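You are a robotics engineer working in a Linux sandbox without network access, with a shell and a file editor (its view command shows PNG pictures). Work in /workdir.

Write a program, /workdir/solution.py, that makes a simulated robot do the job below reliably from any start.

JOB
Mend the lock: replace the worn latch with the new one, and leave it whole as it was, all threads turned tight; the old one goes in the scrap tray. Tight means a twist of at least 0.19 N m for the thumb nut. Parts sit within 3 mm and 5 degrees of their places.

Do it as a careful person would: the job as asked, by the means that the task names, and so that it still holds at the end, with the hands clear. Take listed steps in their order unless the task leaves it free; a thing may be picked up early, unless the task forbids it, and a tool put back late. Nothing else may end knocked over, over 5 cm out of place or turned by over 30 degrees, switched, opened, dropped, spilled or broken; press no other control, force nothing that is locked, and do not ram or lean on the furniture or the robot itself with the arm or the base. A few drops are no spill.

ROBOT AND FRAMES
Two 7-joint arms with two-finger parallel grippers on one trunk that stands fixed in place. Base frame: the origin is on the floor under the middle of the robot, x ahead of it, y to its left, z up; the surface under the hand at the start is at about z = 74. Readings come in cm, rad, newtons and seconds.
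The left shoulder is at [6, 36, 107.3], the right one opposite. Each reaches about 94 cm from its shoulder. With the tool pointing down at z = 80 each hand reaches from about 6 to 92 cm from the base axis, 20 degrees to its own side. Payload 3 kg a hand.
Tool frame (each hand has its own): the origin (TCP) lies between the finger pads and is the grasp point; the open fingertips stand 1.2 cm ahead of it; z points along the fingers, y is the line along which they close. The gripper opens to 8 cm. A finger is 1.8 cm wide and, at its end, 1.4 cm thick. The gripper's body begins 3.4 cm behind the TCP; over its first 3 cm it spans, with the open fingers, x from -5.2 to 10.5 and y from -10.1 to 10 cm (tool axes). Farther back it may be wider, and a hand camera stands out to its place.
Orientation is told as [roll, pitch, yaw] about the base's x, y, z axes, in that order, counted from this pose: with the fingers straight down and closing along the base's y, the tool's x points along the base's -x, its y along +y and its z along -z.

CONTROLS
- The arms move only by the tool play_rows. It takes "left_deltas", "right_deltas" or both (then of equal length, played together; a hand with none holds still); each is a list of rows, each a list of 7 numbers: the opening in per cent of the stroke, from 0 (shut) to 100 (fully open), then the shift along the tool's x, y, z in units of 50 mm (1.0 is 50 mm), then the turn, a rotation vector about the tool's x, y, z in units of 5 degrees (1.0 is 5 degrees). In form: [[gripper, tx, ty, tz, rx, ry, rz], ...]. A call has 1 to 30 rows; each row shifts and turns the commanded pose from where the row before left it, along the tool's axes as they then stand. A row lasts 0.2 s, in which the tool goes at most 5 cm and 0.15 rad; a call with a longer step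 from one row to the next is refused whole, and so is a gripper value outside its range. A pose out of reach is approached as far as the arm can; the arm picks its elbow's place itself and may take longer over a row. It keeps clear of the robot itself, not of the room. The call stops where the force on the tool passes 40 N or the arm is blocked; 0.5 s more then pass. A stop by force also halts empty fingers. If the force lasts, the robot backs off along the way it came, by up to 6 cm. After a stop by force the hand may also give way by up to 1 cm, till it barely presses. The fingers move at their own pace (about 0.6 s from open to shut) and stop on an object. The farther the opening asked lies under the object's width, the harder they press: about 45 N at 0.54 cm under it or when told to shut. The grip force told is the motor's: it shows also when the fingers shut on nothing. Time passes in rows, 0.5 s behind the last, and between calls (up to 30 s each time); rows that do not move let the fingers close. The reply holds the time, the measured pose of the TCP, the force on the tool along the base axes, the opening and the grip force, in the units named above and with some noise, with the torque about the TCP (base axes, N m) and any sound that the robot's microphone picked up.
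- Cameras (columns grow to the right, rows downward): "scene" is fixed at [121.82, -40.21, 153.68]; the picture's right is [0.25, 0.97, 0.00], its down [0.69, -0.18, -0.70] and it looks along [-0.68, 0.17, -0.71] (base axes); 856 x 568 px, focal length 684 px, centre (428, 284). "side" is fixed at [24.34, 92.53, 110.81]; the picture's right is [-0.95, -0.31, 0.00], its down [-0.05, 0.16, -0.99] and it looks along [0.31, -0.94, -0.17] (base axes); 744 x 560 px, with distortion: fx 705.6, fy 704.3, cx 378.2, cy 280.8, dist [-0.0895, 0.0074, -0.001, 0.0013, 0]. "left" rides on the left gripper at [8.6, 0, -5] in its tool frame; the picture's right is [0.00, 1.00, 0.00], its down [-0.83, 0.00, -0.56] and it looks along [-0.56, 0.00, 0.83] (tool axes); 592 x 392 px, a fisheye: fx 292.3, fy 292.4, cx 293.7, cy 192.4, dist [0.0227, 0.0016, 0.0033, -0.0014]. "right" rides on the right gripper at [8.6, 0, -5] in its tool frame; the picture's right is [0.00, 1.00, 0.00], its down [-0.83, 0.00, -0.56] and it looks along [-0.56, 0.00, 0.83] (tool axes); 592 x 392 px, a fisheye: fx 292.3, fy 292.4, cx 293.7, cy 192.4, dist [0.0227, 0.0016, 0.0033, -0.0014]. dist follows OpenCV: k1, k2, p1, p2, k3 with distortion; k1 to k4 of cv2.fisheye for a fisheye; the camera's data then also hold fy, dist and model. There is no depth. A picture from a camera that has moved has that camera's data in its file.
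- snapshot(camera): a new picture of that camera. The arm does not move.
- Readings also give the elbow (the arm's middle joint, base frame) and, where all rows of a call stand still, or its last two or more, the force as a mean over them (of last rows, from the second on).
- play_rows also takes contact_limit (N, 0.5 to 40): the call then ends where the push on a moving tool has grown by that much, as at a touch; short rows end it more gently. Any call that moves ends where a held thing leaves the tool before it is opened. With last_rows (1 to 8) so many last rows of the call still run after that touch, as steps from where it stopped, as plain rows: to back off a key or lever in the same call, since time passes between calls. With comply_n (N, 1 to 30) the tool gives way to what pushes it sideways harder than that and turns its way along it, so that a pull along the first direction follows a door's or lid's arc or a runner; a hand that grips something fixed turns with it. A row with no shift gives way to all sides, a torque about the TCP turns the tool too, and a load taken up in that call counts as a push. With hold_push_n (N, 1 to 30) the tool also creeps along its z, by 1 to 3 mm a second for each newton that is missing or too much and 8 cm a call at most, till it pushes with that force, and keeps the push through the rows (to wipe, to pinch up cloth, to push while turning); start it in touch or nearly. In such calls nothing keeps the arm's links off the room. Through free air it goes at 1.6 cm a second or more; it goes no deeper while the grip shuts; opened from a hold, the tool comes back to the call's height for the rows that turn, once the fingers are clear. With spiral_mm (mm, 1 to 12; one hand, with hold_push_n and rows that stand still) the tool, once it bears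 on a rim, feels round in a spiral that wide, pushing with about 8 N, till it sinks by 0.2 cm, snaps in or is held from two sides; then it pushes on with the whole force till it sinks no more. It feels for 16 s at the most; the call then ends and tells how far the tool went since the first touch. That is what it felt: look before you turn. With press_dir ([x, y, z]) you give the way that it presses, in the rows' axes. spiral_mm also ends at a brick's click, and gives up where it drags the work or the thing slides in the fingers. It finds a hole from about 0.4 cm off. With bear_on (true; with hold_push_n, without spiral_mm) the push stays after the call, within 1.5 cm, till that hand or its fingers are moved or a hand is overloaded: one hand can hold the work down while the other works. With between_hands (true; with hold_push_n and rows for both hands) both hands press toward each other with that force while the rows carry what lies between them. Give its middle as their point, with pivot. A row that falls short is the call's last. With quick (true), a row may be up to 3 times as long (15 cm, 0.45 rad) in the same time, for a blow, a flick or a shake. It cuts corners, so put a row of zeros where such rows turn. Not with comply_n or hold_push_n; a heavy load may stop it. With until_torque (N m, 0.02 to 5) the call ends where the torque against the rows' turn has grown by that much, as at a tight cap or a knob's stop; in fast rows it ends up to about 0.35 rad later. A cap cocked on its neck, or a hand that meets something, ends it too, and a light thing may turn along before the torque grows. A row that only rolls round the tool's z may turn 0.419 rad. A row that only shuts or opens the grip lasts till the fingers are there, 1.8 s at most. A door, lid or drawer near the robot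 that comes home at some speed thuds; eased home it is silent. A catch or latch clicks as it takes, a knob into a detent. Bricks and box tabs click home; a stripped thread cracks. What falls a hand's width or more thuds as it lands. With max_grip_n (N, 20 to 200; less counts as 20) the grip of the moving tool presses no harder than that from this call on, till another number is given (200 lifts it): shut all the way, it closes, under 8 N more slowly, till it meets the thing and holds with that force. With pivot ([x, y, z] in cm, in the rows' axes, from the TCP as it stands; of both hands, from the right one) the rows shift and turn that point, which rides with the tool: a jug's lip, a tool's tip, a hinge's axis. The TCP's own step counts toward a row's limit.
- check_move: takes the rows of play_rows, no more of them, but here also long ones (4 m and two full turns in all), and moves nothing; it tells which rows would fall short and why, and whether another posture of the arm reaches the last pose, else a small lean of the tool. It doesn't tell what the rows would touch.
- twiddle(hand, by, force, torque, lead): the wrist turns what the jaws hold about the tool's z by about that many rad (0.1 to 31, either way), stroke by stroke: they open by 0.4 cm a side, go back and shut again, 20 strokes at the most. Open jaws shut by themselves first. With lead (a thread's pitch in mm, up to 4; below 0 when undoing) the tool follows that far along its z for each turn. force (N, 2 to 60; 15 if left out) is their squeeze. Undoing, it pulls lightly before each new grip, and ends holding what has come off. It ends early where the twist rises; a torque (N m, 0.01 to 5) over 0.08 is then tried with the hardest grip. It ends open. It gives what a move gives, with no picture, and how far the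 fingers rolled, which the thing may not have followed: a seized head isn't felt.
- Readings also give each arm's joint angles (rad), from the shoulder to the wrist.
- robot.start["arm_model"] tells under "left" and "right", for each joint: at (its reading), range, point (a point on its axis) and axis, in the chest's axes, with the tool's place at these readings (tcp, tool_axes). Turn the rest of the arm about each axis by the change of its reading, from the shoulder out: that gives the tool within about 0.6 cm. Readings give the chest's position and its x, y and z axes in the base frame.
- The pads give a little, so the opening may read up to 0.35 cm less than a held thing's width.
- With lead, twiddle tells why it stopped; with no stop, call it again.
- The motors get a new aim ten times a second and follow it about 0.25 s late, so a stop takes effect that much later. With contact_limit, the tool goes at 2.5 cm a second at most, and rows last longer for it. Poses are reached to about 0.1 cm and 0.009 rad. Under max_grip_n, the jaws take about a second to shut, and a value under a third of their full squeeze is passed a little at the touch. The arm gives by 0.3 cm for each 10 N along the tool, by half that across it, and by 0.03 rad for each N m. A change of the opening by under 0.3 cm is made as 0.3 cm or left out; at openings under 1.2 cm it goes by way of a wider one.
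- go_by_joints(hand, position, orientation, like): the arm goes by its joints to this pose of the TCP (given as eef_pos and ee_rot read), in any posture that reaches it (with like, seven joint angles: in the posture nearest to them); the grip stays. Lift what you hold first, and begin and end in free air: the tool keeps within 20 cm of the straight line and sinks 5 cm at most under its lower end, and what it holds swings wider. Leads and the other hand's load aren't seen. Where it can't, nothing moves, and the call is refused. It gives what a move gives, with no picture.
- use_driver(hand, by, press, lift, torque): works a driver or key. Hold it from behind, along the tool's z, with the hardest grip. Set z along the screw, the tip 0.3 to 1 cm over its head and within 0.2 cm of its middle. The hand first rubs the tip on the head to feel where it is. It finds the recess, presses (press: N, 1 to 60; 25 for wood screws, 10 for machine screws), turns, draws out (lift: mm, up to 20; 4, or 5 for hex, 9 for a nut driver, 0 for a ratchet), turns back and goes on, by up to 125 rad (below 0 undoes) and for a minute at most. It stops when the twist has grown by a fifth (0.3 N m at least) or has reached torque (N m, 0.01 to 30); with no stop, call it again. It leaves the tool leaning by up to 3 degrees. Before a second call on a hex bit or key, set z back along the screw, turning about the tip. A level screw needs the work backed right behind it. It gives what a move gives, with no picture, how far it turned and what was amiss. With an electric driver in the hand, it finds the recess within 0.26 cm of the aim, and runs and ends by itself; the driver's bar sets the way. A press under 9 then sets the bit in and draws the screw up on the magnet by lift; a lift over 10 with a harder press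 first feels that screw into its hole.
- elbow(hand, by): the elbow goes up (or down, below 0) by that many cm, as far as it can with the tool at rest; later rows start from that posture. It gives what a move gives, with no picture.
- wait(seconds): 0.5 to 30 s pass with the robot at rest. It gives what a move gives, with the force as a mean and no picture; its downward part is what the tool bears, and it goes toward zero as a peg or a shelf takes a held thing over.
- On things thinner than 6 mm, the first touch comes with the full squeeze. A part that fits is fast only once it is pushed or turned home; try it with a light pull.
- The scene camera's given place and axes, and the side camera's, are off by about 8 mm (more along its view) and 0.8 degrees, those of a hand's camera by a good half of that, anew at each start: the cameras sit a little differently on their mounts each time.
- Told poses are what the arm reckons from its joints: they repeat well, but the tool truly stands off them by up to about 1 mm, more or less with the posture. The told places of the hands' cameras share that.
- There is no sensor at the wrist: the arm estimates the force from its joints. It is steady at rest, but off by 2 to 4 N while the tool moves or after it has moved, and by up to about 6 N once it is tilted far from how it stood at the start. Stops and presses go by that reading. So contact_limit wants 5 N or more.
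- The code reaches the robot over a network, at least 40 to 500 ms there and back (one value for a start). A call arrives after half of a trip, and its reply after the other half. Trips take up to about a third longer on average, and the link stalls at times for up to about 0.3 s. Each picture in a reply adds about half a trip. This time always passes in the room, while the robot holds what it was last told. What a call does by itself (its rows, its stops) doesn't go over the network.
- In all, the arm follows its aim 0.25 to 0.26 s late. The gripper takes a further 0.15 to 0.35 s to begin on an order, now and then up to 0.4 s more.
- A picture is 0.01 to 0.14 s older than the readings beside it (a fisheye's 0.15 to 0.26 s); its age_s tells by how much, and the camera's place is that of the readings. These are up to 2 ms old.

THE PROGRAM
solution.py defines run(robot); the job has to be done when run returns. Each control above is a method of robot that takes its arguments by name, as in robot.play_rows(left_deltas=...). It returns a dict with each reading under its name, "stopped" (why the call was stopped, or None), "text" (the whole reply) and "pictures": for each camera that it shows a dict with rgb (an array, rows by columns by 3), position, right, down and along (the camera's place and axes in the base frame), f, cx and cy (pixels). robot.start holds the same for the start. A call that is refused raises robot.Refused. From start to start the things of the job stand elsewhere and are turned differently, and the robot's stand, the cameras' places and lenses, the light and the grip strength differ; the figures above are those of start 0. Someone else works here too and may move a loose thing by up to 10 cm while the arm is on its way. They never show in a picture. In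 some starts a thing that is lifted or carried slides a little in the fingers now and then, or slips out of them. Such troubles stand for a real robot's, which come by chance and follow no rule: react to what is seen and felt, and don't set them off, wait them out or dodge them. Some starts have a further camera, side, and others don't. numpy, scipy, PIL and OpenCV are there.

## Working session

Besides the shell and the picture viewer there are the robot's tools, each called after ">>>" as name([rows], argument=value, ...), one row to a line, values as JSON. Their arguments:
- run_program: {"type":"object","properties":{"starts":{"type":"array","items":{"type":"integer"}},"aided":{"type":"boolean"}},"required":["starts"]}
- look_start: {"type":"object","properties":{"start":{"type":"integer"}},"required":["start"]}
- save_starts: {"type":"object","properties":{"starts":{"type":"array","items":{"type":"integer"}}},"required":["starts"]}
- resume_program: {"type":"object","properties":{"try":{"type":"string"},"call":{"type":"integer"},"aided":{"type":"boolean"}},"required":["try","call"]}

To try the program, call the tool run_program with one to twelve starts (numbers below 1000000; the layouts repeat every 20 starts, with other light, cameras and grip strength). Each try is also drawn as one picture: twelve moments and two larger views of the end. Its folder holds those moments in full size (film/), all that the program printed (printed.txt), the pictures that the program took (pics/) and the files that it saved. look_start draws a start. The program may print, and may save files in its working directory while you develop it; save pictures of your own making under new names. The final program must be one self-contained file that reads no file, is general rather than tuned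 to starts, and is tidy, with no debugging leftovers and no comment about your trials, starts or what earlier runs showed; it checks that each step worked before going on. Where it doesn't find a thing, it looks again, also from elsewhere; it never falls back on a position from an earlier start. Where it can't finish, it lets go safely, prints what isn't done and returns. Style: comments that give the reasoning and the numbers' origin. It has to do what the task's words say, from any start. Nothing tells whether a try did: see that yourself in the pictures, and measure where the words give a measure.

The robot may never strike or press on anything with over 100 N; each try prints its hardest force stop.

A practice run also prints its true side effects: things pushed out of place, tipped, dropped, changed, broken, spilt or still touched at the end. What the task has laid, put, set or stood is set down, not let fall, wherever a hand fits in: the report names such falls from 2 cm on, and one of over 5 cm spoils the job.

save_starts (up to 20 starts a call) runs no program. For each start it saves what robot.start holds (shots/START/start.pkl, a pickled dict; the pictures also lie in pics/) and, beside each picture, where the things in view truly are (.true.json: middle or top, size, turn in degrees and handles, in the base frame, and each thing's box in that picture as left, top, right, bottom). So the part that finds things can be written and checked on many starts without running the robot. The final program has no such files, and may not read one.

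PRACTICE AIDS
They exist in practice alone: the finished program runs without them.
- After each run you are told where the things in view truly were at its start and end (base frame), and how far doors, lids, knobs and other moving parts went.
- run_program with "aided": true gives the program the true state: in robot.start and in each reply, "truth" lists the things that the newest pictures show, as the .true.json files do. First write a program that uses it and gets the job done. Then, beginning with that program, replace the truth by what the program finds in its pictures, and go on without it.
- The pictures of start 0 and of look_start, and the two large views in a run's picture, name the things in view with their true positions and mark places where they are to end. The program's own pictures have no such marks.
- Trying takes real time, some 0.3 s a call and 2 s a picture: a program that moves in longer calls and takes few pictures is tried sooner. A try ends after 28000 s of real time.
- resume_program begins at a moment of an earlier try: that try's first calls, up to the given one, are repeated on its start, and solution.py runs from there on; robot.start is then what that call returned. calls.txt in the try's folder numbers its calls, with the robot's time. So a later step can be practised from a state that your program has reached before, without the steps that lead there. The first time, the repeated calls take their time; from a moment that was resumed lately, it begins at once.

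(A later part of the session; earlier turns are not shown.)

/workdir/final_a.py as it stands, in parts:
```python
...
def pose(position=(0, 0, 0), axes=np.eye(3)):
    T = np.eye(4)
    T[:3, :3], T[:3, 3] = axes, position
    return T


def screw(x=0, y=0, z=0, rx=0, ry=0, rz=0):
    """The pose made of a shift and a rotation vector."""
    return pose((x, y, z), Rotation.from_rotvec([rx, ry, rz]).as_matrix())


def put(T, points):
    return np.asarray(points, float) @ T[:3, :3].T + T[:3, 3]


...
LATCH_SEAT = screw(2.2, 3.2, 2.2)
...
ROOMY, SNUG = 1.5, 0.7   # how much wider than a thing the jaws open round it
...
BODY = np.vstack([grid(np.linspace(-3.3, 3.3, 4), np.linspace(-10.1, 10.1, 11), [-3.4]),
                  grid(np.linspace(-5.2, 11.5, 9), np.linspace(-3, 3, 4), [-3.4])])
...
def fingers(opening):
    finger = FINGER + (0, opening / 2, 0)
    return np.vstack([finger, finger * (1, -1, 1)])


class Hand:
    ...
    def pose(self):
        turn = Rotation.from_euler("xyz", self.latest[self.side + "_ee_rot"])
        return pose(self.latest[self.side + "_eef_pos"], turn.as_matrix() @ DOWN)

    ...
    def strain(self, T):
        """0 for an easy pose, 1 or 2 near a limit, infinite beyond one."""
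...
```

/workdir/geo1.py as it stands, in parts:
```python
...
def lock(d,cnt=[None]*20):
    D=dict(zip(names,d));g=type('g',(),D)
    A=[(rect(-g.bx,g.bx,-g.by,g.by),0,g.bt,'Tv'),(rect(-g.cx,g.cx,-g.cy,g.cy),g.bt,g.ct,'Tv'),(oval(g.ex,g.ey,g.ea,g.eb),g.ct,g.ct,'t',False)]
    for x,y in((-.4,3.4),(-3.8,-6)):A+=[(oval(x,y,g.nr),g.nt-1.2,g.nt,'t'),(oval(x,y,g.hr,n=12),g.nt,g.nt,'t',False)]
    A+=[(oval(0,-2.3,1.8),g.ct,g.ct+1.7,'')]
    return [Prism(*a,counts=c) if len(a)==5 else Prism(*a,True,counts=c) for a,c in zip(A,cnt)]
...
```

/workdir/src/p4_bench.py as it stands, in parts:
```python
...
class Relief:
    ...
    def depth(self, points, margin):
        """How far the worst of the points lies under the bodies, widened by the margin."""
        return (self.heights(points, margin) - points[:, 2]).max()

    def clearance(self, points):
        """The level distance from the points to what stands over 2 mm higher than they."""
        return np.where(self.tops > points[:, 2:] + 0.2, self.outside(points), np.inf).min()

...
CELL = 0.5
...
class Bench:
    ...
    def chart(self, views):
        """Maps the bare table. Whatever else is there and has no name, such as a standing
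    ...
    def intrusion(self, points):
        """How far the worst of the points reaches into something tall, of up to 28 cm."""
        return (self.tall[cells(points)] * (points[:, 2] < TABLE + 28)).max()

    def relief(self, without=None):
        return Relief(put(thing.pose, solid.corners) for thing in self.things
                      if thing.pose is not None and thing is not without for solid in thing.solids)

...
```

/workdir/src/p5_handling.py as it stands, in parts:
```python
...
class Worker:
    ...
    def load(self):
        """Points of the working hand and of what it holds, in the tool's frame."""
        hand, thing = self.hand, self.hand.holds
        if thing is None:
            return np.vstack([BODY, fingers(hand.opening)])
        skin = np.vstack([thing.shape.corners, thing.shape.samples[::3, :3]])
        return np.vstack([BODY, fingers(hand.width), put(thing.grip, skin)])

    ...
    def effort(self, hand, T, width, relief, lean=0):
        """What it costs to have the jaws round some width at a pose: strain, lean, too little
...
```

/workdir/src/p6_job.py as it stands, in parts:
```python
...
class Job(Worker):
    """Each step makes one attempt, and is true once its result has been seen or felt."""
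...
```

```bash
cd /workdir && cat src/p1_geometry.py src/dbg.py x_drop.py off2.py t12.py lg.sh
```

```text
import itertools

import cv2
import numpy as np
from numpy.linalg import inv, norm
from scipy.ndimage import distance_transform_edt, gaussian_filter1d, map_coordinates, maximum_filter1d
from scipy.spatial import ConvexHull
from scipy.spatial.transform import Rotation

# ---------------------------------------------------------------------------
# Poses: 4x4 matrices, in cm and rad
# ---------------------------------------------------------------------------

TABLE = 74.0                        # height of the table top, as told
DOWN = np.diag([-1.0, 1.0, -1.0])   # the tool's axes at roll = pitch = yaw = 0


def pose(position=(0, 0, 0), axes=np.eye(3)):
    T = np.eye(4)
    T[:3, :3], T[:3, 3] = axes, position
    return T


def screw(x=0, y=0, z=0, rx=0, ry=0, rz=0):
    """The pose made of a shift and a rotation vector."""
    return pose((x, y, z), Rotation.from_rotvec([rx, ry, rz]).as_matrix())


def put(T, points):
    return np.asarray(points, float) @ T[:3, :3].T + T[:3, 3]


def raised(T, height):
    return screw(z=height) @ T


def backed(tool, distance):
    return tool @ screw(z=-distance)


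def about(point, T):
    """The motion T, made about a point instead of the origin."""
    return pose(point) @ T @ inv(pose(point))


def tilt(T):
    return np.arccos(np.clip(T[2, 2], -1, 1))


def heading(T):
    """The yaw of a thing's y axis, which stays level when a latch rolls over."""
    return np.arctan2(-T[0, 1], T[1, 1])


def wrap(angle):
    return (angle + np.pi) % (2 * np.pi) - np.pi


def gap(A, B):
    """Distance and angle between two poses."""
    D = inv(A) @ B
    return norm(D[:3, 3]), Rotation.from_matrix(D[:3, :3]).magnitude()


def tool_pose(position, yaw, lean=(0, 0)):
    """Fingers down, turned by yaw, then tipped by a level rotation vector."""
    turn = Rotation.from_rotvec([*lean, 0]) * Rotation.from_rotvec([0, 0, yaw])
    return pose(position, turn.as_matrix() @ DOWN)


def attitude(T):
    """Yaw and lean of a tool pose: the inverse of tool_pose."""
    turn = Rotation.from_matrix(T[:3, :3] @ DOWN)
    yaw = wrap(2 * np.arctan2(*turn.as_quat()[2:]))
    return yaw, (turn * Rotation.from_rotvec([0, 0, -yaw])).as_rotvec()[:2]


def ramp(x, zero, one):
    return np.clip((x - zero) / (one - zero), 0, 1)


# ---------------------------------------------------------------------------
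# Shapes
# ---------------------------------------------------------------------------

def rect(x0, x1, y0, y1):
    return np.array([[x0, y0], [x1, y0], [x1, y1], [x0, y1]], float)


def box(half_x, half_y):
    return rect(-half_x, half_x, -half_y, half_y)


def oval(centre, a, b=None, corners=24):
    t = np.arange(corners) * 2 * np.pi / corners
    return np.c_[a * np.cos(t), (b or a) * np.sin(t)] + centre


def grid(*ticks):
    return np.array(list(itertools.product(*ticks)), float)


def along(outline, spacing, least=1):
    """Evenly spread points on a closed outline, and the side that each lies on."""
    points, sides = [], []
    for i, (a, b) in enumerate(zip(outline, np.roll(outline, -1, 0))):
        count = max(least, int(norm(b - a) / spacing))
        points += [a + (b - a) * (k + 0.5) / count for k in range(count)]
        sides += [i] * count
    return np.array(points), np.array(sides)


class Prism:
    """A convex, counter-clockwise outline drawn up from z0 to z1.

    `edges` names those that show in pictures: t the top rim, b the bottom rim, and, only
    where they bound the silhouette, T the top rim and V the uprights. With z0 = z1 it
    is a mark on a surface and hides nothing.
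    """

    def __init__(self, outline, z0, z1, edges="tbV"):
        self.outline, self.z0, self.z1 = np.asarray(outline, float), z0, z1
        a, up = self.outline, np.array([0.0, 0.0, 1.0])
        run = np.roll(a, -1, 0) - a
        run = np.c_[run / norm(run, axis=1)[:, None], np.zeros(len(a))]
        out = np.cross(run, up)
        self.normals = np.vstack([out, up, -up])
        self.offsets = np.r_[(out[:, :2] * a).sum(1), z1, -z0]
        self.corners = np.array([[*xy, z] for xy in a for z in (z0, z1)])
        # One row a sample: place, direction, the normals of the two faces that meet
        # there, and whether it counts only as silhouette.
        rows = []
        for p, i in zip(*along(a, 0.3, least=6 if len(a) < 8 else 1)):   # short ends count too
            if "t" in edges.lower():
                rows.append([*p, z1, *run[i], *up, *(out[i] if z1 > z0 else up), "T" in edges])
            if "b" in edges:
                rows.append([*p, z0, *run[i], *-up, *out[i], False])
        if "V" in edges:
            for i, z in itertools.product(range(len(a)), np.arange(z0 + 0.15, z1 - 0.05, 0.3)):
                rows.append([*a[i], z, *up, *out[i], *out[i - 1], True])
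        self.samples = np.array(rows, float).reshape(-1, 13)

    def hides(self, eye, points):
        """Which sight lines from the eye to the points pass through the body."""
        if self.z1 == self.z0:
            return np.zeros(len(points), bool)
        rays = points - eye
        slope = rays @ self.normals.T
        with np.errstate(divide="ignore", invalid="ignore"):
            cut = (self.offsets - self.normals @ eye) / slope
        enter = np.where(slope < 0, cut, 0).max(1)
        leave = np.where(slope > 0, cut, 1).min(1)
        return (leave - enter) * norm(rays, axis=1) > 0.03


class Shape:
    """A rigid thing: its prisms, and a pattern by which a picture is searched for it.

    The pattern lists (colour, height, points): places that should have that colour. Its
    first entry lies inside the thing, and so holds however the thing is turned.
    `tumbles` are turns from which a fit finds any way in which it can come to lie.
    """

    def __init__(self, prisms, pattern=(), tumbles=()):
        self.prisms, self.pattern = prisms, pattern
        self.samples = np.vstack([p.samples for p in prisms])
        self.corners = np.vstack([p.corners for p in prisms])
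        self.centre = (self.corners.min(0) + self.corners.max(0)) / 2
        self.tumbles = [about(self.centre, turn) for turn in (screw(), *tumbles)]

    def underside(self, T):
        return put(T, self.corners)[:, 2].min()

    def resting(self, T, level):
        return raised(T, level - self.underside(T))

    def edges_seen_from(self, eye):
        S = self.samples
        first, second = (((eye - S[:, :3]) * S[:, k:k + 3]).sum(1) > 0 for k in (6, 9))
        S = S[np.where(S[:, 12] > 0, first != second, first | second)]
        for prism in self.prisms:
            S = S[~prism.hides(eye, S[:, :3])]
        return S[:, :3], S[:, 3:6]


# The sizes below are the parts' own, measured in close pictures. The lock's frame lies
# on the table under the middle of its case, with y toward the latch's head.
CASE = box(5.17, 7.47)
CASE_TOP, COVER_TOP = 4.0, 4.3
STUDS = ((-0.4, 3.37), (-3.8, -6.02))
STUD_TOP = 5.5
BOSS, KEYHOLE = (-0.09, -2.24), (-3.3, 0.37)
LATCH_SEAT = screw(2.2, 3.2, 2.2)
NUT_HEIGHT, NUT_RIM, PITCH = 1.8, 1.24, 0.1   # NUT_RIM: the height of its rim's middle


def cover_fittings(z):
    """The keyhole plate and the knob's boss on a cover whose top lies at z."""
    return [Prism(oval(KEYHOLE, 1.52, 1.03), z, z, "t"),
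            Prism(oval(BOSS, 1.81), z, z + 0.1, "t"),
            Prism(oval(BOSS, 1.3), z, z + 1.7, ""),
            Prism(oval(BOSS, 1.48), z + 1.35, z + 1.55, "T"),
            Prism(oval(BOSS, 0.86), z + 1.7, z + 1.7, "t")]


def nut_prisms(centre, z):
    """A thumb nut that stands at z: hub, knurled rim, top face, and both ends of its hole."""
    top = z + NUT_HEIGHT
    return [Prism(oval(centre, 0.83), z, z + 0.72, "bV"),
            Prism(oval(centre, 1.26), z + 0.72, top - 0.05, "TbV"),
            Prism(oval(centre, 1.22), top - 0.05, top, "t"),
            Prism(oval(centre, 0.31, corners=10), top, top, "t"),
            Prism(oval(centre, 0.29, corners=10), z, z, "b")]


def latch_shape(colour, on_head):
    """A latch lies along y, its bevelled head toward +y; head and stem share a flat underside."""
    around = [grid((-1.6, 1.6), (-5, -3, -1)), grid((-2.4, 2.4), (2, 4))]
    return Shape(
        [Prism([[-0.98, 1.53], [0.98, 1.53], [0.98, 4.11], [-0.6, 5.5], [-0.98, 5.5]], 0, 1.62),
         Prism(rect(-0.49, 0.49, -5.5, 1.53), 0, 1.11)],
        [(colour, 0.7, np.vstack([grid([0], np.arange(-5, 1)), *on_head])),
         ("not " + colour, 0.7, np.vstack(around)),
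         ("not " + colour, 0.7, grid((-0.5, 0.5), (-6.7, 6.7)))],
        [screw(rz=flip) @ screw(rx=pitch) @ screw(ry=roll * np.pi / 2)
         for flip in (0, np.pi) for pitch in (0, 0.25, -0.25) for roll in range(4)][1:])


BLOCK = Prism(box(7.0, 10.5), 0, 1.7, "TbV")
PLAIN_COVER = np.array([[3, -5], [3.5, 0], [3.5, 5], [1.5, -6], [0, 6.5], [-3.8, 5.5], [-3.8, -2.7]])
STUD_PRISMS = [Prism(oval(stud, 0.3, corners=8), CASE_TOP, STUD_TOP, "") for stud in STUDS]
CLOSED_LOCK = Shape([BLOCK, Prism(CASE, 1.7, COVER_TOP, "TbV"), *cover_fittings(COVER_TOP), *STUD_PRISMS])
WHOLE_LOCK = Shape(
    [*CLOSED_LOCK.prisms, *nut_prisms(STUDS[0], COVER_TOP), *nut_prisms(STUDS[1], COVER_TOP)],
    [("yellow", 1.7, along(box(6.3, 9.5), 4)[0]),
     ("pale", COVER_TOP, PLAIN_COVER),
     ("yellow", 5.0, np.array([*STUDS, BOSS, KEYHOLE])),
     ("table", 0, along(box(9.5, 14), 6)[0])])
OPEN_LOCK = Shape([BLOCK, Prism(CASE, 1.7, CASE_TOP, "TbV"), *STUD_PRISMS])
COVER = Shape(
    [Prism(CASE, 0, 0.3, "Tb"), *cover_fittings(0.3),
     *(Prism(oval(stud, 0.35, corners=10), 0.3, 0.3, "t") for stud in STUDS)],
    [("pale", 0.3, np.vstack([PLAIN_COVER, along(box(4.6, 6.9), 4)[0]])),
     ("yellow", 0.3, grid((-1, 0, 1), (-0.7, 0.7)) + KEYHOLE),
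     ("yellow", 1.0, oval(BOSS, 1.25, corners=6))],
    [screw(rx=x, ry=y) for x, y in oval((0, 0), 0.22, corners=6)])
NUT = Shape(
    nut_prisms((0, 0), 0),
    [("brass", 1.0, oval((0, 0), 0.8, corners=8)),
     ("not brass", 1.0, oval((0, 0), 2.3, corners=12))],
    [screw(rx=np.pi), *(screw(rx=x, ry=y) for x, y in oval((0, 0), 1.35, corners=10))])
NEW_LATCH = latch_shape("brass", [grid((-0.6, 0.6), (2, 3, 4))])
WORN_LATCH = latch_shape("rust", [grid([0], (3.8, 4.4))])   # crud hides most of its head
REST_TOP = 1.15
REST = Shape(
    [Prism(rect(-5.95, 5.95, 4.8, 6), 0, REST_TOP), Prism(rect(-5.95, 5.95, -6, -4.8), 0, REST_TOP),
     Prism(box(0.35, 4.8), 0, 0.7, "Tb")],
    [("yellow", 0.7, grid((-5.3, -3, 0, 3, 5.3), (-5.4, 5.4))),
     ("yellow", 0.4, grid([0], (-3, 0, 3))),
     ("table", 0, np.vstack([grid((-4, 4), (-2.5, 0, 2.5, -8, 8)), grid((-7.5, 7.5), (-5.4, 5.4))]))])
TRAY_INSIDE, TRAY_FLOOR, TRAY_TOP = (4.5, 7.0), 0.4, 3.0
TRAY = Shape(
    [Prism(box(4.75, 7.36), 0, 0.4, "b"), Prism(box(4.87, 7.36), 2.7, TRAY_TOP, "T")],
    [("red", 2.5, np.vstack([along(box(4.2, 6.7), 2.5)[0], grid((-2, 2), (-3, 3))])),
     ("not red", 2.5, along(box(6.3, 8.8), 2.5)[0])])


def walls(inner, outer, top):
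    (a, b), (A, B) = inner, outer
    return [Prism(rect(*sides), 0, top)
            for sides in ((-A, -a, -B, B), (a, A, -B, B), (-A, A, -B, -b), (-A, A, b, B))]


# Fingers have to reach into the tray and the lock, so these are also known from within.
TRAY_SOLIDS = [Prism(box(*TRAY_INSIDE), 0, TRAY_FLOOR), *walls(TRAY_INSIDE, (4.87, 7.36), TRAY_TOP)]
LOCK_SOLIDS = [
    BLOCK, Prism(CASE, 0, LATCH_SEAT[2, 3]), *walls((4.85, 7.1), CASE[2], CASE_TOP), *STUD_PRISMS,
    *(Prism(oval(stud, 0.55, corners=12), 0, CASE_TOP) for stud in STUDS),   # the studs' pillars
    *(Prism(rect(x, x + 0.34, -0.15, 0.6), 0, 3.4) for x in (1.28, 2.78)),   # the latch's guides
    Prism(rect(1.7, 3.4, -2.7, -2.35), 0, 3.4),                              # its spring plate
    Prism(oval(BOSS, 1.05, corners=12), 0, 4.4),                             # the knob's follower
    Prism(rect(-3.8, -1.35, 4, 7.4), 0, 3.8),                                # the deadbolt
    Prism(rect(-4.2, -1.8, -2.3, 4), 0, 3.3)]                                # its lever
import pickle as _pk, time as _tm, traceback as _tb
_LOG=[];_LOOKS=[];_T={'t':0}
def dbg(*a):
    with open('log.txt','a') as f: f.write('%6.1f '%_T['t']+' '.join(str(np.round(x,3).tolist()) if isinstance(x,(np.ndarray,np.floating,float)) else str(x) for x in a)+'\n')
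def dp(T):
    if T is None: return 'None'
    tilt=np.degrees(np.arccos(min(1,T[2,2])));return '(%.2f %.2f %.2f y%.1f t%.1f)'%(*T[:3,3],np.degrees(np.arctan2(T[1,0],T[0,0])),tilt)
def dbg_play(h,rows,options):
    L=h.latest;_T['t']=L['time_s'];s=h.side;_T['n']=_T.get('n',0)+1
    snd=[l for l in L['text'].split('\n') if not l.startswith(('left','right','chest','time','stopped'))]
    dbg('  #%d'%_T['n'],s[0],len(rows),options or '',L[s+'_eef_pos'],L[s+'_ee_rot'],'F',L.get(s+'_force'),'tz',L[s+'_ft_torque'][2],'w',L[s+'_grip_width'],L[s+'_gripper_force'],'el',L[s+'_elbow'][2],'j',L[s+'_joint angles'][2],L[s+'_joint angles'][6],('STOP '+L['stopped'][:110]) if L['stopped'] else '',' '.join(snd)[:150])
def dbg_look(h,reply):
    _T['n']=_T.get('n',0)+1
    p=reply['pictures'][h.side];k=len(_LOOKS);_LOOKS.append(1)
    _pk.dump(dict(side=h.side,tool=h.pose,width=h.width,mount=h.camera.mount,table=h.camera.table_colour,truth=reply.get('truth'),pic={**p,'rgb':cv2.imencode('.png',p['rgb'])[1]}),open('look%03d.pk'%k,'wb'))
    dbg('  #%d'%_T['n'],'LOOK',k,*['%s%s y%s t%s'%(t['name'][:5],t['centre'],t['yaw']+90,t.get('tilt')) for t in reply.get('truth') or [] if 'centre' in t and 'yaw' in t and any(n in t['name'] for n in ('latch','nut','cover','tray'))])
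def dbg_chart(b):
    r=b.relief().vacant(.5);im=np.dstack([b.bare*120,~r*160,(b.tall>0)*255]).astype(np.uint8)
    cv2.imwrite('chart.png',cv2.resize(im[::-1,::-1],None,fx=2,fy=2,interpolation=cv2.INTER_NEAREST))
    dbg('chart',*[t.name+dp(t.pose) for t in b.things])
_run=run
def run(robot):
    try:_run(robot)
    except Exception:
        dbg(_tb.format_exc());print(_tb.format_exc()[-700:])
def dd(D): return '[%.2f %.2f %.2f | %.1f %.1f %.1f]'%(*D[:3,3],*np.degrees(Rotation.from_matrix(D[:3,:3]).as_rotvec()))

def _do(self):
    b=self.bench;R=np.random.default_rng(int(abs(sum(self.right.robot.start['right_eef_pos']))*1000)+SEED)
    for s in [(self.look_over,),(self.take_nut_off,0),(self.take_nut_off,1),(self.take_cover_off,),(self.scrap_worn_latch,),(self.fit_new_latch,)]: self.persist(*s)
    res=[]
    def drop():
        self.locate(b.new)
        if not self.lies_at(b.new,LATCH_SEAT): return True
        self.fetch(b.new,[b.lock.pose@LATCH_SEAT],[self.right],b.new.grasps[:1]);h=self.hand
        while True:
            G=b.lock.pose@screw(R.uniform(-10,10),R.uniform(-5,15),0,rz=R.normal(0,.2 if R.random()<.6 else .8));T=G@inv(b.new.grip)
            T=raised(T,max(b.relief(b.new).depth(put(T,self.load()),2.2)+1.8,R.uniform(3,7)))
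            if h.strain(T)<1.5:break
        self.travel(T);b.new.pose=h.pose@b.new.grip;h.holds=None;h.opening=2
        d=R.normal(0,1.2,2);h.play([h.row((*d,0))]*3);h.jaws(0);dbg('DROP',dp(b.new.pose));self.let_go()
        return True
    for n in range(N):
        self.failed_grasps=[];self.persist(drop);t0=_T['t']
        try:self.persist(self.fit_new_latch)
        except Stuck: res.append('STUCK');break
        res.append(int(_T['t']-t0));dbg('RECOVERED',res[-1])
    _print(res)
_print=print;print=lambda *a:None
Job.do=_do;SEED=0;N=10
from off import *
import glob,re
for p in ('p3_hand','p4_bench','p5_handling','p6_job'): exec(open(f'/workdir/src/{p}.py').read())
exec(''.join(l for l in open('/workdir/src/dbg.py').read().split('def dbg_play')[0].splitlines(True)[4:]))
def dd(D): return '[%.2f %.2f %.2f | %.1f %.1f %.1f]'%(*D[:3,3],*np.degrees(Rotation.from_matrix(D[:3,:3]).as_rotvec()))
def dbg(*a): print('      ',*[np.round(x,2) if isinstance(x,(float,np.ndarray)) else x for x in a])
def tr(v,name): return [(t['centre'],t['yaw']+90,t.get('tilt')) for t in v.truth if name in t['name']]
from off2 import *
import time
B=Bench()
B.lock.pose=screw(59,-15,74);B.cover.pose=screw(62,-40,75.15);B.worn.pose=B.lock.pose@LATCH_SEAT;B.tray.pose=screw(74,9,74,rz=.5);B.rest.pose=screw(62,-40,74)
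for n,y in zip(B.nuts,(-13,-22)):n.pose=screw(44,y,74)
for k in (76,79,82,85):
    B.new.pose=screw(60.87,-12.64,77.0,rz=np.radians(-5))@screw(rx=np.radians(10))
    B.recognise(B.new,look('runs/022_start52',k))
B.new.pose=screw(50,10,74)
R=B.relief(B.worn)
for gr in B.worn.grasps[:54:2]: print(gr[1,3].round(1),B.worn.girth(gr).round(2),*[R.clearance(put(B.worn.pose@gr,fingers(B.worn.girth(gr)+m))).round(2) for m in (SNUG,ROOMY)],end=' | ')
print(len(places_in_tray(B.worn)))
class Rb:
    start=pickle.load(open(glob.glob('shots/*/start.pkl')[0],'rb'))
J=Job(Rb);J.bench=B;B.bare[:]=True
t=time.time();R.vacant(1);print(time.time()-t)
for tr_ in ((74,9),(90,10),(60,45),(85,-30)):
    B.tray.pose=screw(*tr_,74,rz=.5)
    t=time.time();J.plan(B.worn,[B.tray.pose@p for p in places_in_tray(B.worn)],[J.right,J.left],B.worn.grasps,.35);print(time.time()-t)
for p in ((50,10,0),(50,10,3),(60,35,0),(45,-30,2)):
    B.new.pose=screw(*p[:2],74,rz=p[2])
    t=time.time();J.plan(B.new,[B.lock.pose@LATCH_SEAT],[J.right],B.new.grasps[:1],0);print(time.time()-t)
B.tray.pose=screw(86.4,13.3,74)
for p in ((81.65,.5,0),(81.65,.5,1.5),(86,3,2.5)):
    B.worn.pose=screw(*p[:2],74,rz=p[2])
    t=time.time();J.plan(B.worn,[B.tray.pose@p for p in places_in_tray(B.worn)],[J.right,J.left],B.worn.grasps,.35);print(time.time()-t)
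#!/bin/bash
# short view of a run's log: lg.sh runs/NNN_startS [pattern]
sed -n '/chart/,$p' $1/log.txt | grep -v '^ *[0-9.]*   #' | grep -v 'cand.*False' | grep -E "${2:-.}" | cut -c1-${3:-170}
```

```bash
cd /workdir && ./lg.sh runs/026_start114 'chart|plan|drag|TROUBLE' | head -12; ./lg.sh runs/026_start112 'chart|plan|drag|TROUBLE|DROP|RECOV' | tail -50; ls runs/026_start114 | head -20
```

```text
  14.6 chart lock(69.59 -10.95 73.99 y-0.8 t0.0) cover rest(72.32 -35.37 74.00 y-0.6 t0.0) scrap tray(75.70 24.07 74.00 y31.1 t0.0) coverNone thumb nutNone thumb nutNone 
 364.1 TROUBLE the thumb nut slipped out of the fingers
 497.2 plan cover (68.95 -10.99 77.99 y0.1 t0.0) cost 0.0 right [-0.09 -2.24 1.90 | -0.0 -0.0 -0.0] stop None
 557.3 plan worn latch (71.17 -7.90 76.20 y-0.0 t0.0) cost 9.635 left [-0.00 -1.40 1.45 | -0.0 0.0 -90.0] stop None
 604.2 drag worn latch [0.707, -0.707, 0.0] (71.33 -4.55 79.08 y180.0 t180.0)
 618.8 TROUBLE the worn latch lay too tight for the fingers and was dragged out
 637.3 plan worn latch (71.17 -7.90 76.20 y0.3 t0.0) cost 9.634 left [0.00 -1.40 1.45 | 0.0 0.0 -90.0] stop None
 647.4 drag worn latch [0.707, -0.707, 0.0] (71.31 -4.55 79.08 y180.0 t180.0)
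 661.9 TROUBLE the worn latch lay too tight for the fingers and was dragged out
 680.0 plan worn latch (71.14 -7.88 76.20 y0.2 t0.0) cost 8.901 left [0.00 -1.40 1.45 | -0.0 -0.0 -90.0] stop None
 691.3 drag worn latch [-0.0, -1.0, 0.0] (71.01 -4.64 79.08 y180.0 t180.0)
 707.5 TROUBLE the worn latch lay too tight for the fingers and was dragged out
1227.3 TROUBLE in let_go the place for the new latch is taken
1233.2 TROUBLE in let_go the place for the new latch is taken
1239.2 TROUBLE in let_go the place for the new latch is taken
1245.1 TROUBLE in let_go the place for the new latch is taken
1263.9 plan new latch (46.99 4.43 74.01 y-88.7 t0.0) cost 0.498 right [0.00 -1.40 1.45 | 0.0 0.0 90.0] stop None
1314.2 RECOVERED 189
1333.0 plan new latch (61.23 -12.73 76.20 y-0.0 t0.0) cost 1.699 right [-0.00 -1.40 1.45 | 0.0 0.0 90.0] stop None
1358.4 DROP (67.55 -17.52 80.28 y-21.3 t0.4)
1390.6 plan new latch (71.72 -17.33 75.62 y-158.0 t177.7) cost 8.656 right [0.00 2.60 -0.28 | 127.3 127.3 0.0] stop None
1397.2 drag new latch [1.0, 0.0, 0.0] (70.87 -13.88 77.10 y180.0 t180.0)
1415.9 TROUBLE the new latch lay too tight for the fingers and was dragged out
1446.0 plan new latch (75.76 -17.44 75.47 y-158.0 t176.0) cost 15.578 right [0.00 2.60 -0.28 | 127.3 127.3 0.0] stop None
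1452.7 drag new latch [1.0, 0.0, 0.0] (74.89 -13.98 77.11 y180.0 t180.0)
1471.1 TROUBLE the new latch lay too tight for the fingers and was dragged out
1501.6 plan new latch (79.27 -17.47 75.42 y-165.5 t175.9) cost 21.804 right [-0.00 2.60 -0.28 | 127.3 127.3 0.0] stop None
1508.2 drag new latch [1.0, 0.0, 0.0] (78.86 -13.87 77.07 y157.5 tnan)
1528.5 TROUBLE the new latch lay too tight for the fingers and was dragged out
1539.7 plan new latch (81.76 -17.61 75.48 y-174.0 t175.8) cost 27.682 right [0.00 2.60 -0.28 | 127.3 127.3 0.0] stop None
1556.1 drag new latch [1.0, 0.0, 0.0] (81.90 -13.93 77.30 y135.0 t176.6)
1576.9 TROUBLE the new latch lay too tight for the fingers and was dragged out
1588.3 plan new latch (83.56 -17.91 75.49 y-177.8 t175.7) cost 33.912 right [-0.00 2.61 -0.49 | 124.6 123.8 4.2] stop (47.00 5.00 75.10 y180.0 t180.0)
1605.1 drag new latch [1.0, 0.0, 0.0] (83.95 -14.22 77.51 y134.7 t171.4)
1625.5 TROUBLE the new latch lay too tight for the fingers and was dragged out
1636.6 plan new latch (85.22 -18.01 75.44 y-179.8 t175.4) cost 36.592 right [-0.00 2.64 -0.75 | 120.8 118.8 9.1] stop (47.00 5.00 75.10 y180.0 t180.0)
1652.3 drag new latch [1.0, 0.0, 0.0] (85.74 -14.32 77.68 y134.3 t166.2)
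1673.6 TROUBLE the new latch lay too tight for the fingers and was dragged out
1686.1 plan new latch (85.57 -18.21 75.52 y172.2 t175.7) cost 40.764 right [0.00 2.64 -0.81 | 119.1 117.3 7.9] stop (47.00 5.00 75.10 y180.0 t180.0)
1693.2 drag new latch [1.0, 0.0, 0.0] (86.61 -14.59 77.84 y133.9 t162.8)
1714.8 TROUBLE the new latch lay too tight for the fingers and was dragged out
1727.3 plan new latch (86.54 -18.27 75.52 y166.5 t175.8) cost 40.724 right [0.00 0.23 -0.88 | 118.7 117.3 6.6] stop (47.00 5.00 75.10 y180.0 t180.0)
1743.8 drag new latch [1.0, 0.0, 0.0] (87.95 -14.73 77.96 y-88.9 t157.7)
1768.9 TROUBLE the new latch lay too tight for the fingers and was dragged out
1787.0 plan new latch (86.99 -18.28 75.50 y160.1 t175.2) cost 40.249 right [0.00 -1.77 -0.75 | 120.8 119.5 3.7] stop (47.00 5.00 75.10 y180.0 t180.0)
1794.0 drag new latch [1.0, 0.0, 0.0] (88.78 -14.87 78.11 y91.4 t154.2)
1818.2 TROUBLE the new latch lay too tight for the fingers and was dragged out
1834.3 plan new latch (88.58 -18.34 75.54 y158.7 t174.6) cost 42.209 right [-0.00 -3.97 -0.81 | 119.7 118.3 4.3] stop (47.00 5.00 75.10 y180.0 t180.0)
1850.7 drag new latch [1.0, 0.0, 0.0] (90.46 -14.97 78.20 y132.1 t152.5)
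1871.7 TROUBLE the new latch lay too tight for the fingers and was dragged out
1885.0 plan new latch (89.06 -18.45 75.48 y158.7 t175.0) cost 42.132 right [0.00 -2.36 -0.98 | 116.4 114.4 5.7] stop (47.00 5.00 75.10 y180.0 t180.0)
1892.1 drag new latch [1.0, 0.0, 0.0] (90.93 -15.08 77.67 y178.3 t152.5)
1911.5 TROUBLE the new latch lay too tight for the fingers and was dragged out
1924.4 plan new latch (89.03 -18.68 75.48 y157.3 t175.2) cost 42.099 right [-0.00 -1.96 -0.98 | 116.2 114.4 5.0] stop (47.00 5.00 75.10 y180.0 t180.0)
1931.4 drag new latch [1.0, 0.0, 0.0] (90.99 -15.35 77.64 y178.3 t152.5)
1950.7 TROUBLE the new latch lay too tight for the fingers and was dragged out
1963.8 plan new latch (88.80 -18.96 75.51 y156.6 t175.2) cost 42.748 right [0.00 -0.76 -1.03 | 115.1 113.1 4.9] stop (47.00 5.00 75.10 y180.0 t180.0)
1970.8 drag new latch [1.0, 0.0, 0.0] (90.81 -15.65 77.67 y178.4 t152.5)
1990.1 TROUBLE the new latch lay too tight for the fingers and was dragged out
2003.2 plan new latch (88.97 -19.10 75.56 y154.0 t175.2) cost 42.342 right [0.00 -1.96 -0.97 | 116.1 114.4 3.7] stop (47.00 5.00 75.10 y180.0 t180.0)
2010.3 drag new latch [1.0, 0.0, 0.0] (91.12 -15.86 77.71 y178.4 t152.5)
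2029.7 TROUBLE the new latch lay too tight for the fingers and was dragged out
calls.txt
chart.png
film
film.png
log.txt
look000.pk
look001.pk
look002.pk
look003.pk
look004.pk
look005.pk
look006.pk
look007.pk
look008.pk
look009.pk
look010.pk
look011.pk
look012.pk
look013.pk
look014.pk
```

```bash
cd /workdir && python3 -c "
from PIL import Image
ims=[Image.open(f'runs/026_start{s}/chart.png') for s in (114,112,100)]
W=sum(i.width for i in ims);o=Image.new('RGB',(W,ims[0].height))
x=0
for i in ims:o.paste(i,(x,0));x+=i.width
o.save('v/a.png');print(o.size)"; cat src/p2_vision.py
```

```text
(1920, 480)


# ---------------------------------------------------------------------------
# Seeing with the hand cameras
# ---------------------------------------------------------------------------

# A hand camera's nominal pose in its tool's frame, from the robot's description.
NOMINAL_MOUNT = pose((8.6, 0, -5), np.array([[0, -0.8266, -0.5628], [1, 0, 0], [0, -0.5628, 0.8266]]))

UNSEEN = 0.6   # a colour out of sight: a half hidden thing is still tried, a blank is not


class Camera:
    """What is learnt about one hand's camera: its true mount and its colour of the table."""

    def __init__(self):
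        self.mount = NOMINAL_MOUNT
        self.table_colour = None
        self.calibrated = False


class View:
    """One picture, with the tool's pose and the jaws' opening when it was taken."""

    def __init__(self, camera, picture, tool, width):
        self.camera, self.picture, self.tool = camera, picture, tool
        rgb = np.asarray(picture["rgb"], np.float32)
        # The square root evens out the contrast of edges between dark and bright parts.
        self.image = cv2.GaussianBlur(np.sqrt(rgb / 255), (0, 0), 0.7)
        self.colours = self._classify(cv2.GaussianBlur(rgb, (0, 0), 0.8))
        # What the hand itself hides: pads, fingers and body, each a little too large.
        hand = [Prism(box(3.6, 10.5), -12, -3.2, "")]
        for side in (-1, 1):
            pad = sorted(side * (width / 2 + np.array([-0.15, 1.8])))
            finger = sorted(side * (width / 2 + np.array([0, 3.5])))
            hand += [Prism(rect(-1.2, 1.2, *pad), -1.1, 1.4, ""),
                     Prism(rect(-1.6, 1.6, *finger), -5, -0.6, "")]
        self.screens = [(np.eye(4), hand)]   # pose in the tool's frame, and prisms

    def _classify(self, rgb):
        """Soft colour classes. Log ratios to the table's colour cancel cast and shade."""
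        logs = np.log(rgb + 6)
        if self.camera.table_colour is None:
            # A camera's first picture is an overview, whose upper half is mostly table.
            h, w = logs.shape[:2]
            self.camera.table_colour = np.median(logs[:h // 2, w // 6:-w // 6], (0, 1))
        r, g, b = np.moveaxis(logs - self.camera.table_colour, 2, 0)
        warmth = r - b   # about 0.35 for paper and black lacquer, over 1 for wood and brass
        redness = r + b - 2 * g   # about -0.7 for brass, -0.25 for wood, 0 for rust, 0.6 for the tray
        glare = ramp(rgb[..., 1], 238, 250)   # brass that mirrors a lamp turns white
        red = ramp(redness, 0.25, 0.5) * ramp(warmth, 0.45, 0.8)
        yellow = np.maximum(ramp(warmth, 0.45, 0.8), glare) * (1 - red)
        table = ramp(warmth, 0.3, 0.1) * ramp(g, -1.1, -0.8) * (1 - glare)
        # Brass fades toward white well before the glare is full.
        brass = np.maximum(ramp(redness, -0.3, -0.45), ramp(rgb[..., 0], 235, 250))
        colours = {"table": table, "yellow": yellow, "red": red,
                   "bright": ramp(rgb[..., 1], 185, 205) * ramp(g, 0.15, 0.3),
                   "brass": yellow * brass,
                   "rust": yellow * ramp(redness, -0.2, -0.1) * (1 - brass),
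                   "pale": np.clip(1 - table - yellow - red, 0, 1)}
        return {**colours, **{"not " + name: 1 - share for name, share in colours.items()}}

    @property
    def eye(self):
        return self.tool @ self.camera.mount

    def project(self, points):
        """Pixels of points given in the camera's frame (OpenCV's fisheye model)."""
        p = self.picture
        radius = np.hypot(points[:, 0], points[:, 1]) + 1e-12
        angle = np.arctan2(radius, points[:, 2])
        scale = angle * np.polyval([*p["dist"][::-1], 1], angle ** 2) / radius
        return points[:, :2] * scale[:, None] * (p["f"], p["fy"]) + (p["cx"], p["cy"])

    def shows(self, points):
        """Which points of the camera's frame lie in the picture and clear of the hand."""
        size = np.array(self.image.shape[1::-1])
        off = self.project(points) - size / 2
        # The lens's circle cuts off the picture's corners.
        seen = (abs(off) < size / 2 - 5).all(1) & (norm(off, axis=1) < 0.53 * size[0])
        for place, prisms in self.screens:
            eye = inv(place) @ self.camera.mount
            for prism in prisms:
                seen[seen] = ~prism.hides(eye[:3, 3], put(eye, points[seen]))
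        return seen

    def colour_at(self, colour, points, unseen=UNSEEN):
        points = put(inv(self.eye), points)
        values = map_coordinates(self.colours[colour], self.project(points).T[::-1], order=1)
        return np.where(self.shows(points), values, unseen).astype(np.float32)

    def plan(self, colour, xs, ys, z, unseen=UNSEEN):
        """A colour class as a map from above, for things at the height z."""
        x, y = np.meshgrid(xs, ys, indexing="ij")
        return self.colour_at(colour, np.c_[x.ravel(), y.ravel(), np.full(x.size, z)], unseen).reshape(x.shape)

    def resemblance(self, shape, T):
        """How far the shape's inside has its colour at a pose, from 0 to 1. Whatever is bright
        may be brass, since a dark exposure dims the glare to what a shiny table also has."""
        colour, z, points = shape.pattern[0]
        points = put(T, np.c_[points, np.full(len(points), z)])
        glare = self.colour_at("bright", points) if colour == "brass" else 0
        return np.maximum(self.colour_at(colour, points), glare).mean()

    def edge_offsets(self, pixels, normals, reach):
        """How far along each normal the likeliest edge lies, in pixels, and its strength."""
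        steps = np.arange(-reach - 2, reach + 2.01, 0.5)
        line = pixels[:, None] + normals[:, None] * steps[:, None]
        aside = normals[:, None, ::-1] * (-1.5, 1.5)   # three parallel lines tame the grain
        profile = sum(np.stack([map_coordinates(self.image[..., c], (q[..., 1], q[..., 0]),
                                                order=1, mode="nearest") for c in range(3)], -1)
                      for q in (line - aside, line, line + aside)) / 3
        slope = 2 * norm(gaussian_filter1d(profile, 1.2, axis=1, order=1), axis=2)
        mid, near = slope[:, 1:-1], steps[1:-1]
        peak = (mid >= slope[:, :-2]) & (mid > slope[:, 2:]) & (abs(near) <= reach)
        merit = np.sqrt(mid) * peak * np.exp(-0.5 * (near / (0.7 * reach)) ** 2)
        k = merit.argmax(1) + 1
        a, b, c = (slope[np.arange(len(k)), k + j] for j in (-1, 0, 1))
        offsets = steps[k] + 0.5 * np.clip(0.5 * (a - c) / (a - 2 * b + c - 1e-9), -1, 1)
        return offsets, b * peak.any(1)


def spot(views, shape, level, centre, radius, most):
    """Rough upright poses at which the shape's pattern fits on a level, the best first."""
    cell = max(0.25, radius / 130)
    n = int(radius / cell)
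    rim = int(max(norm(p, axis=1).max() for _, _, p in shape.pattern) / cell) + 1
    ticks = cell * np.arange(-n - rim, n + rim + 1)
    xs, ys = centre[0] + ticks, centre[1] + ticks
    maps = [np.mean([view.plan(colour, xs, ys, level + z) for view in views], 0)
            for colour, z, _ in shape.pattern]
    best, best_yaw = np.zeros((2, 2 * n + 1, 2 * n + 1), np.float32)
    for yaw in np.radians(np.arange(0, 1 if shape is NUT else 360, 6)):
        turn = screw(rz=yaw)[:2, :2]
        score = 1
        for plan, (_, _, points) in zip(maps, shape.pattern):
            cells = np.rint(points @ turn.T / cell).astype(int) + rim
            score = score * sum(plan[i:i + 2 * n + 1, j:j + 2 * n + 1] for i, j in cells) / len(cells)
        best_yaw[score > best] = yaw
        best = np.maximum(best, score)
    found = []
    while len(found) < most and best.max() > 0.3:
        i, j = np.unravel_index(best.argmax(), best.shape)
        found.append((best[i, j], screw(xs[i + rim], ys[j + rim], level, rz=best_yaw[i, j])))
        cv2.circle(best, (int(j), int(i)), int(0.6 * rim), 0, -1)
    return found


# How far a guess may be off along x, y, z and about these axes.
PINNED = (0.1, 0.1, 0.04, 0.003, 0.003, 0.008)
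ON_A_LEVEL = (1, 1, 0.04, 0.003, 0.003, 0.2)
ANYHOW = (1, 1, 1, 0.2, 0.2, 0.2)
# How far edges are sought in each round of a fit, in pixels.
NEAR, WIDE = (8, 5, 3, 2, 2), (16, 12, 8, 5, 3, 2, 2)


def fit(views, shape, guess, spread, reaches, frame=None, calibrate=False):
    """The pose at which the shape's edges lie on those of the pictures, and its support:
    the share of the visible edge samples that have a clear edge within a pixel.

    The spread refers to `frame`, or else to the base's axes at the shape's centre.
    With `calibrate` the camera's mount is solved for as well, and each view may be off
    by a fraction of a millimetre, as told poses are.
    """
    if frame is None:
        frame = pose(put(guess, shape.centre))
    in_frame = inv(frame) @ guess
    sigma = np.array(spread, float)
    if calibrate:
        sigma = np.r_[sigma, [0.6] * 3, [0.012] * 3, [0.03] * 3 * len(views)]
    x = np.zeros(len(sigma))

    def to_cameras(x):
        eyes = [view.eye for view in views]
        if calibrate:
            eyes = [pose(shift) @ eye @ screw(*x[6:12])
                    for eye, shift in zip(eyes, x[12:].reshape(-1, 3))]
        return [inv(eye) @ frame @ screw(*x[:6]) @ in_frame for eye in eyes]

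    def residuals(x):
        return np.concatenate([((view.project(put(T, points)) - edge) * normals).sum(1)
                               for view, T, (points, edge, normals) in zip(views, to_cameras(x), matches)])

    for reach in reaches:
        matches, strengths = [], []
        for view, T in zip(views, to_cameras(x)):
            points, runs = shape.edges_seen_from(inv(T)[:3, 3])
            seen = view.shows(put(T, points))
            points, runs = points[seen], runs[seen]
            pixels = view.project(put(T, points))
            run = view.project(put(T, points + 0.01 * runs)) - pixels
            normals = run[:, ::-1] * (1, -1) / (norm(run, axis=1)[:, None] + 1e-12)
            offsets, strength = view.edge_offsets(pixels, normals, reach)
            matches.append((points, pixels + normals * offsets[:, None], normals))
            strengths.append(strength)
        trust = ramp(np.concatenate(strengths), 0.008, 0.038)   # the grain alone gives 0.008
        if len(trust) < 12:
            return guess, 0.0
        r0 = residuals(x)
        J = np.stack([residuals(x + step) - r0 for step in 1e-4 * np.eye(len(x))], 1) / 1e-4
        dx = np.zeros(len(x))
        for round_ in range(8):   # reweighted least squares, ever harder on stray matches
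            r = r0 + J @ dx
            w = trust / 4 / (1 + (r / max(0.5, reach / 4)) ** 2) ** (1 if round_ < 3 else 2)
            dx -= np.linalg.solve(J.T @ (J * w[:, None]) + np.diag(sigma ** -2),
                                  J.T @ (w * r) + (x + dx) / sigma ** 2)
        x = x + dx
    support = np.mean((abs(residuals(x)) < 1) & (trust > 0.2))
    fit.last = (views, matches, to_cameras(x), (abs(residuals(x)) < 1) & (trust > 0.2), x)  #DBG
    if calibrate:
        camera = views[0].camera
        camera.mount = camera.mount @ screw(*x[6:12])
    return frame @ screw(*x[:6]) @ in_frame, support
```

View /workdir/v/a.png

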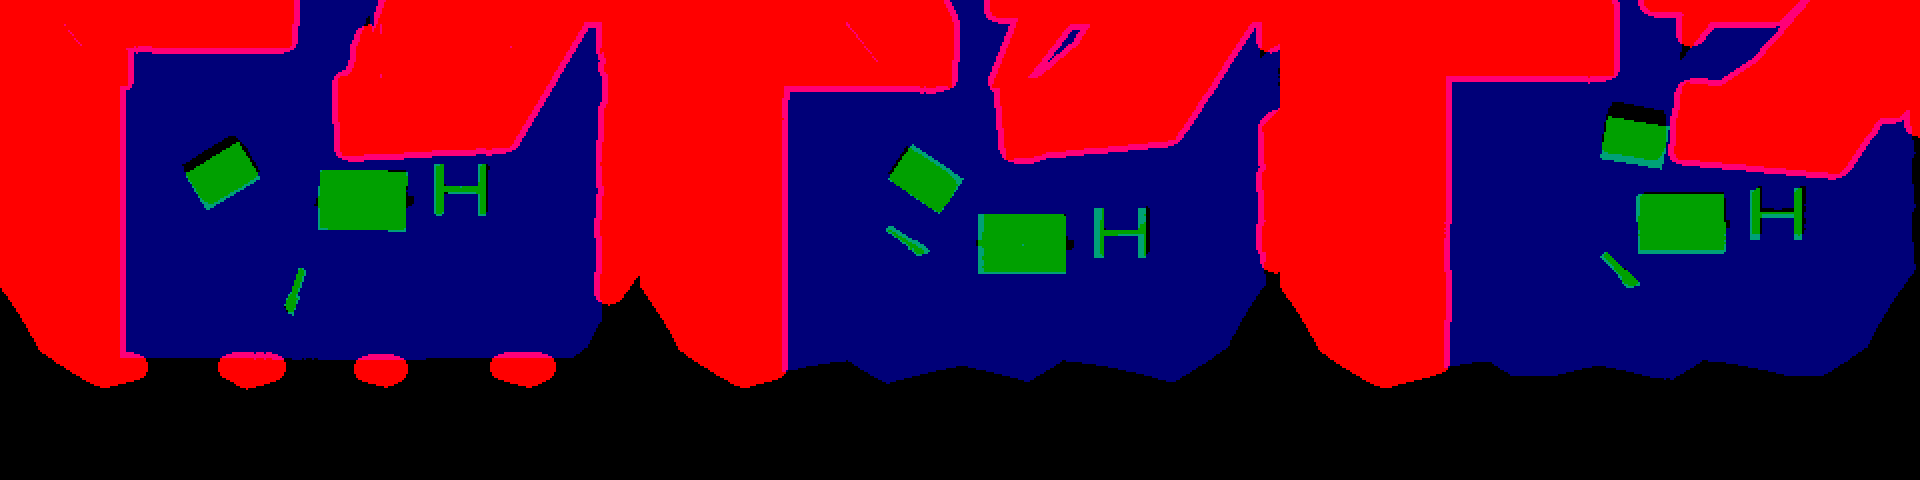

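```bash
cd /workdir && cat > t14.py <<'E'
from off2 import *
import sys
class Rb:
    start=pickle.load(open(glob.glob('shots/*/start.pkl')[0],'rb'))
J=Job(Rb);B=J.bench
im=cv2.imread('runs/026_start114/chart.png')[::2,::2][::-1,::-1]
B.bare=im[...,0]>0;B.tall=CELL*distance_transform_edt(im[...,2]>0)
B.lock.pose=screw(68.95,-11,74);B.worn.pose=B.lock.pose@LATCH_SEAT;B.tray.pose=screw(75.7,24,74,rz=.54)
R=B.relief(B.worn)
for h in (J.right,J.left):
  for g in B.worn.grasps[:2]:
    T=B.worn.pose@g;body=put(T,BODY)
    print(h.side,h.strain(T),R.clearance(put(T,fingers(1+SNUG))),R.depth(body,1),B.intrusion(body),J.effort(h,T,1,R))
E
python3 t14.py; for d in runs/025_start*; do echo $d $(tail -1 $d/printed.txt | cut -c1-200); done; grep -i -h leaflet shots/14/*scene*.true.json shots/14/pics/*scene*.true.json 2>/dev/null | head -3; ls shots/14 shots/14/pics
```

```text
right 0.0 0.20649776494057193 -1.5500000000000114 1.8027756377319946 5.905827772834225
right inf 0.20649776494057193 -1.5500000000000114 1.8027756377319946 inf
left inf 0.20649776494057193 -1.5500000000000114 1.8027756377319946 inf
left 1.875310454873322 0.20649776494057193 -1.5500000000000114 1.8027756377319946 8.031138227707547
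runs/025_start100 Stopped: too many attempts failed. Not done: take the first thumb nut off; take the second thumb nut off; take the cover off; put the worn latch in the scrap tray; fit the new latch; put the cover on;
runs/025_start101 The lock is mended.
runs/025_start102 The lock is mended.
runs/025_start104 The lock is mended.
runs/025_start105 The lock is mended.
runs/025_start108 The lock is mended.
runs/025_start109 The lock is mended.
{"time_s": 0.0, "things": [{"name": "new latch", "centre": [46.4, 5.9, 74.8], "size": [11.0, 2.0, 1.7], "yaw": -18.0, "tilt": 0, "foot_top_z": [74.0, 75.7], "box": [463, 235, 475, 289]}, {"name": "lock cover", "centre": [69.0, -11.0, 79.0], "size": [15.0, 10.4, 2.0], "yaw": -90.0, "tilt": 0, "foot_top_z": [78.0, 80.0], "box": [352, 344, 463, 426]}, {"name": "thumb nut", "centre": [68.6, -7.6, 79.2], "size": [2.6, 2.6, 1.8], "yaw": -90.0, "tilt": 0, "foot_top_z": [78.3, 80.1], "box": [419, 363, 436, 381]}, {"name": "thumb nut", "centre": [65.2, -17.0, 79.2], "size": [2.6, 2.6, 1.8], "yaw": -90.0, "tilt": 0, "foot_top_z": [78.3, 80.1], "box": [354, 358, 371, 376]}, {"name": "worn latch", "centre": [71.2, -7.8, 77.0], "size": [11.0, 2.0, 1.7], "yaw": -90.0, "tilt": 0, "foot_top_z": [76.2, 77.9], "box": [456, 379, 464, 391]}, {"name": "lock scrap", "top": [75.5, 23.5, 74.4], "size": [14.4, 9.4], "yaw": 121.0}, {"name": "cover rest", "centre": [72.0, -35.5, 74.6], "size": [12.0, 12.0, 1.2], "yaw": -90.0, "tilt": 0, "foot_top_z": [74.0, 75.2], "box": [208, 403, 298, 499]}, {"name": "scrap tray", "centre": [75.5, 23.5, 75.5], "size": [15.0, 10.0, 3.0], "yaw": 121.0, "tilt": 0, "foot_top_z": [74.0, 77.0], "box": [575, 327, 682, 432]}, {"name": "leaflet", "centre": [90.8, -26.0, 87.3], "size": [42.0, 19.3, 26.5], "yaw": -87.0, "tilt": 0, "foot_top_z":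 [74.0, 100.5], "box": [146, 451, 520, 568]}]}
shots/14:
pics
start.pkl

shots/14/pics:
000_left.json
000_left.png
000_left.true.json
000_right.json
000_right.png
000_right.true.json
000_scene.json
000_scene.png
000_scene.true.json
000_side.json
000_side.png
000_side.true.json
```

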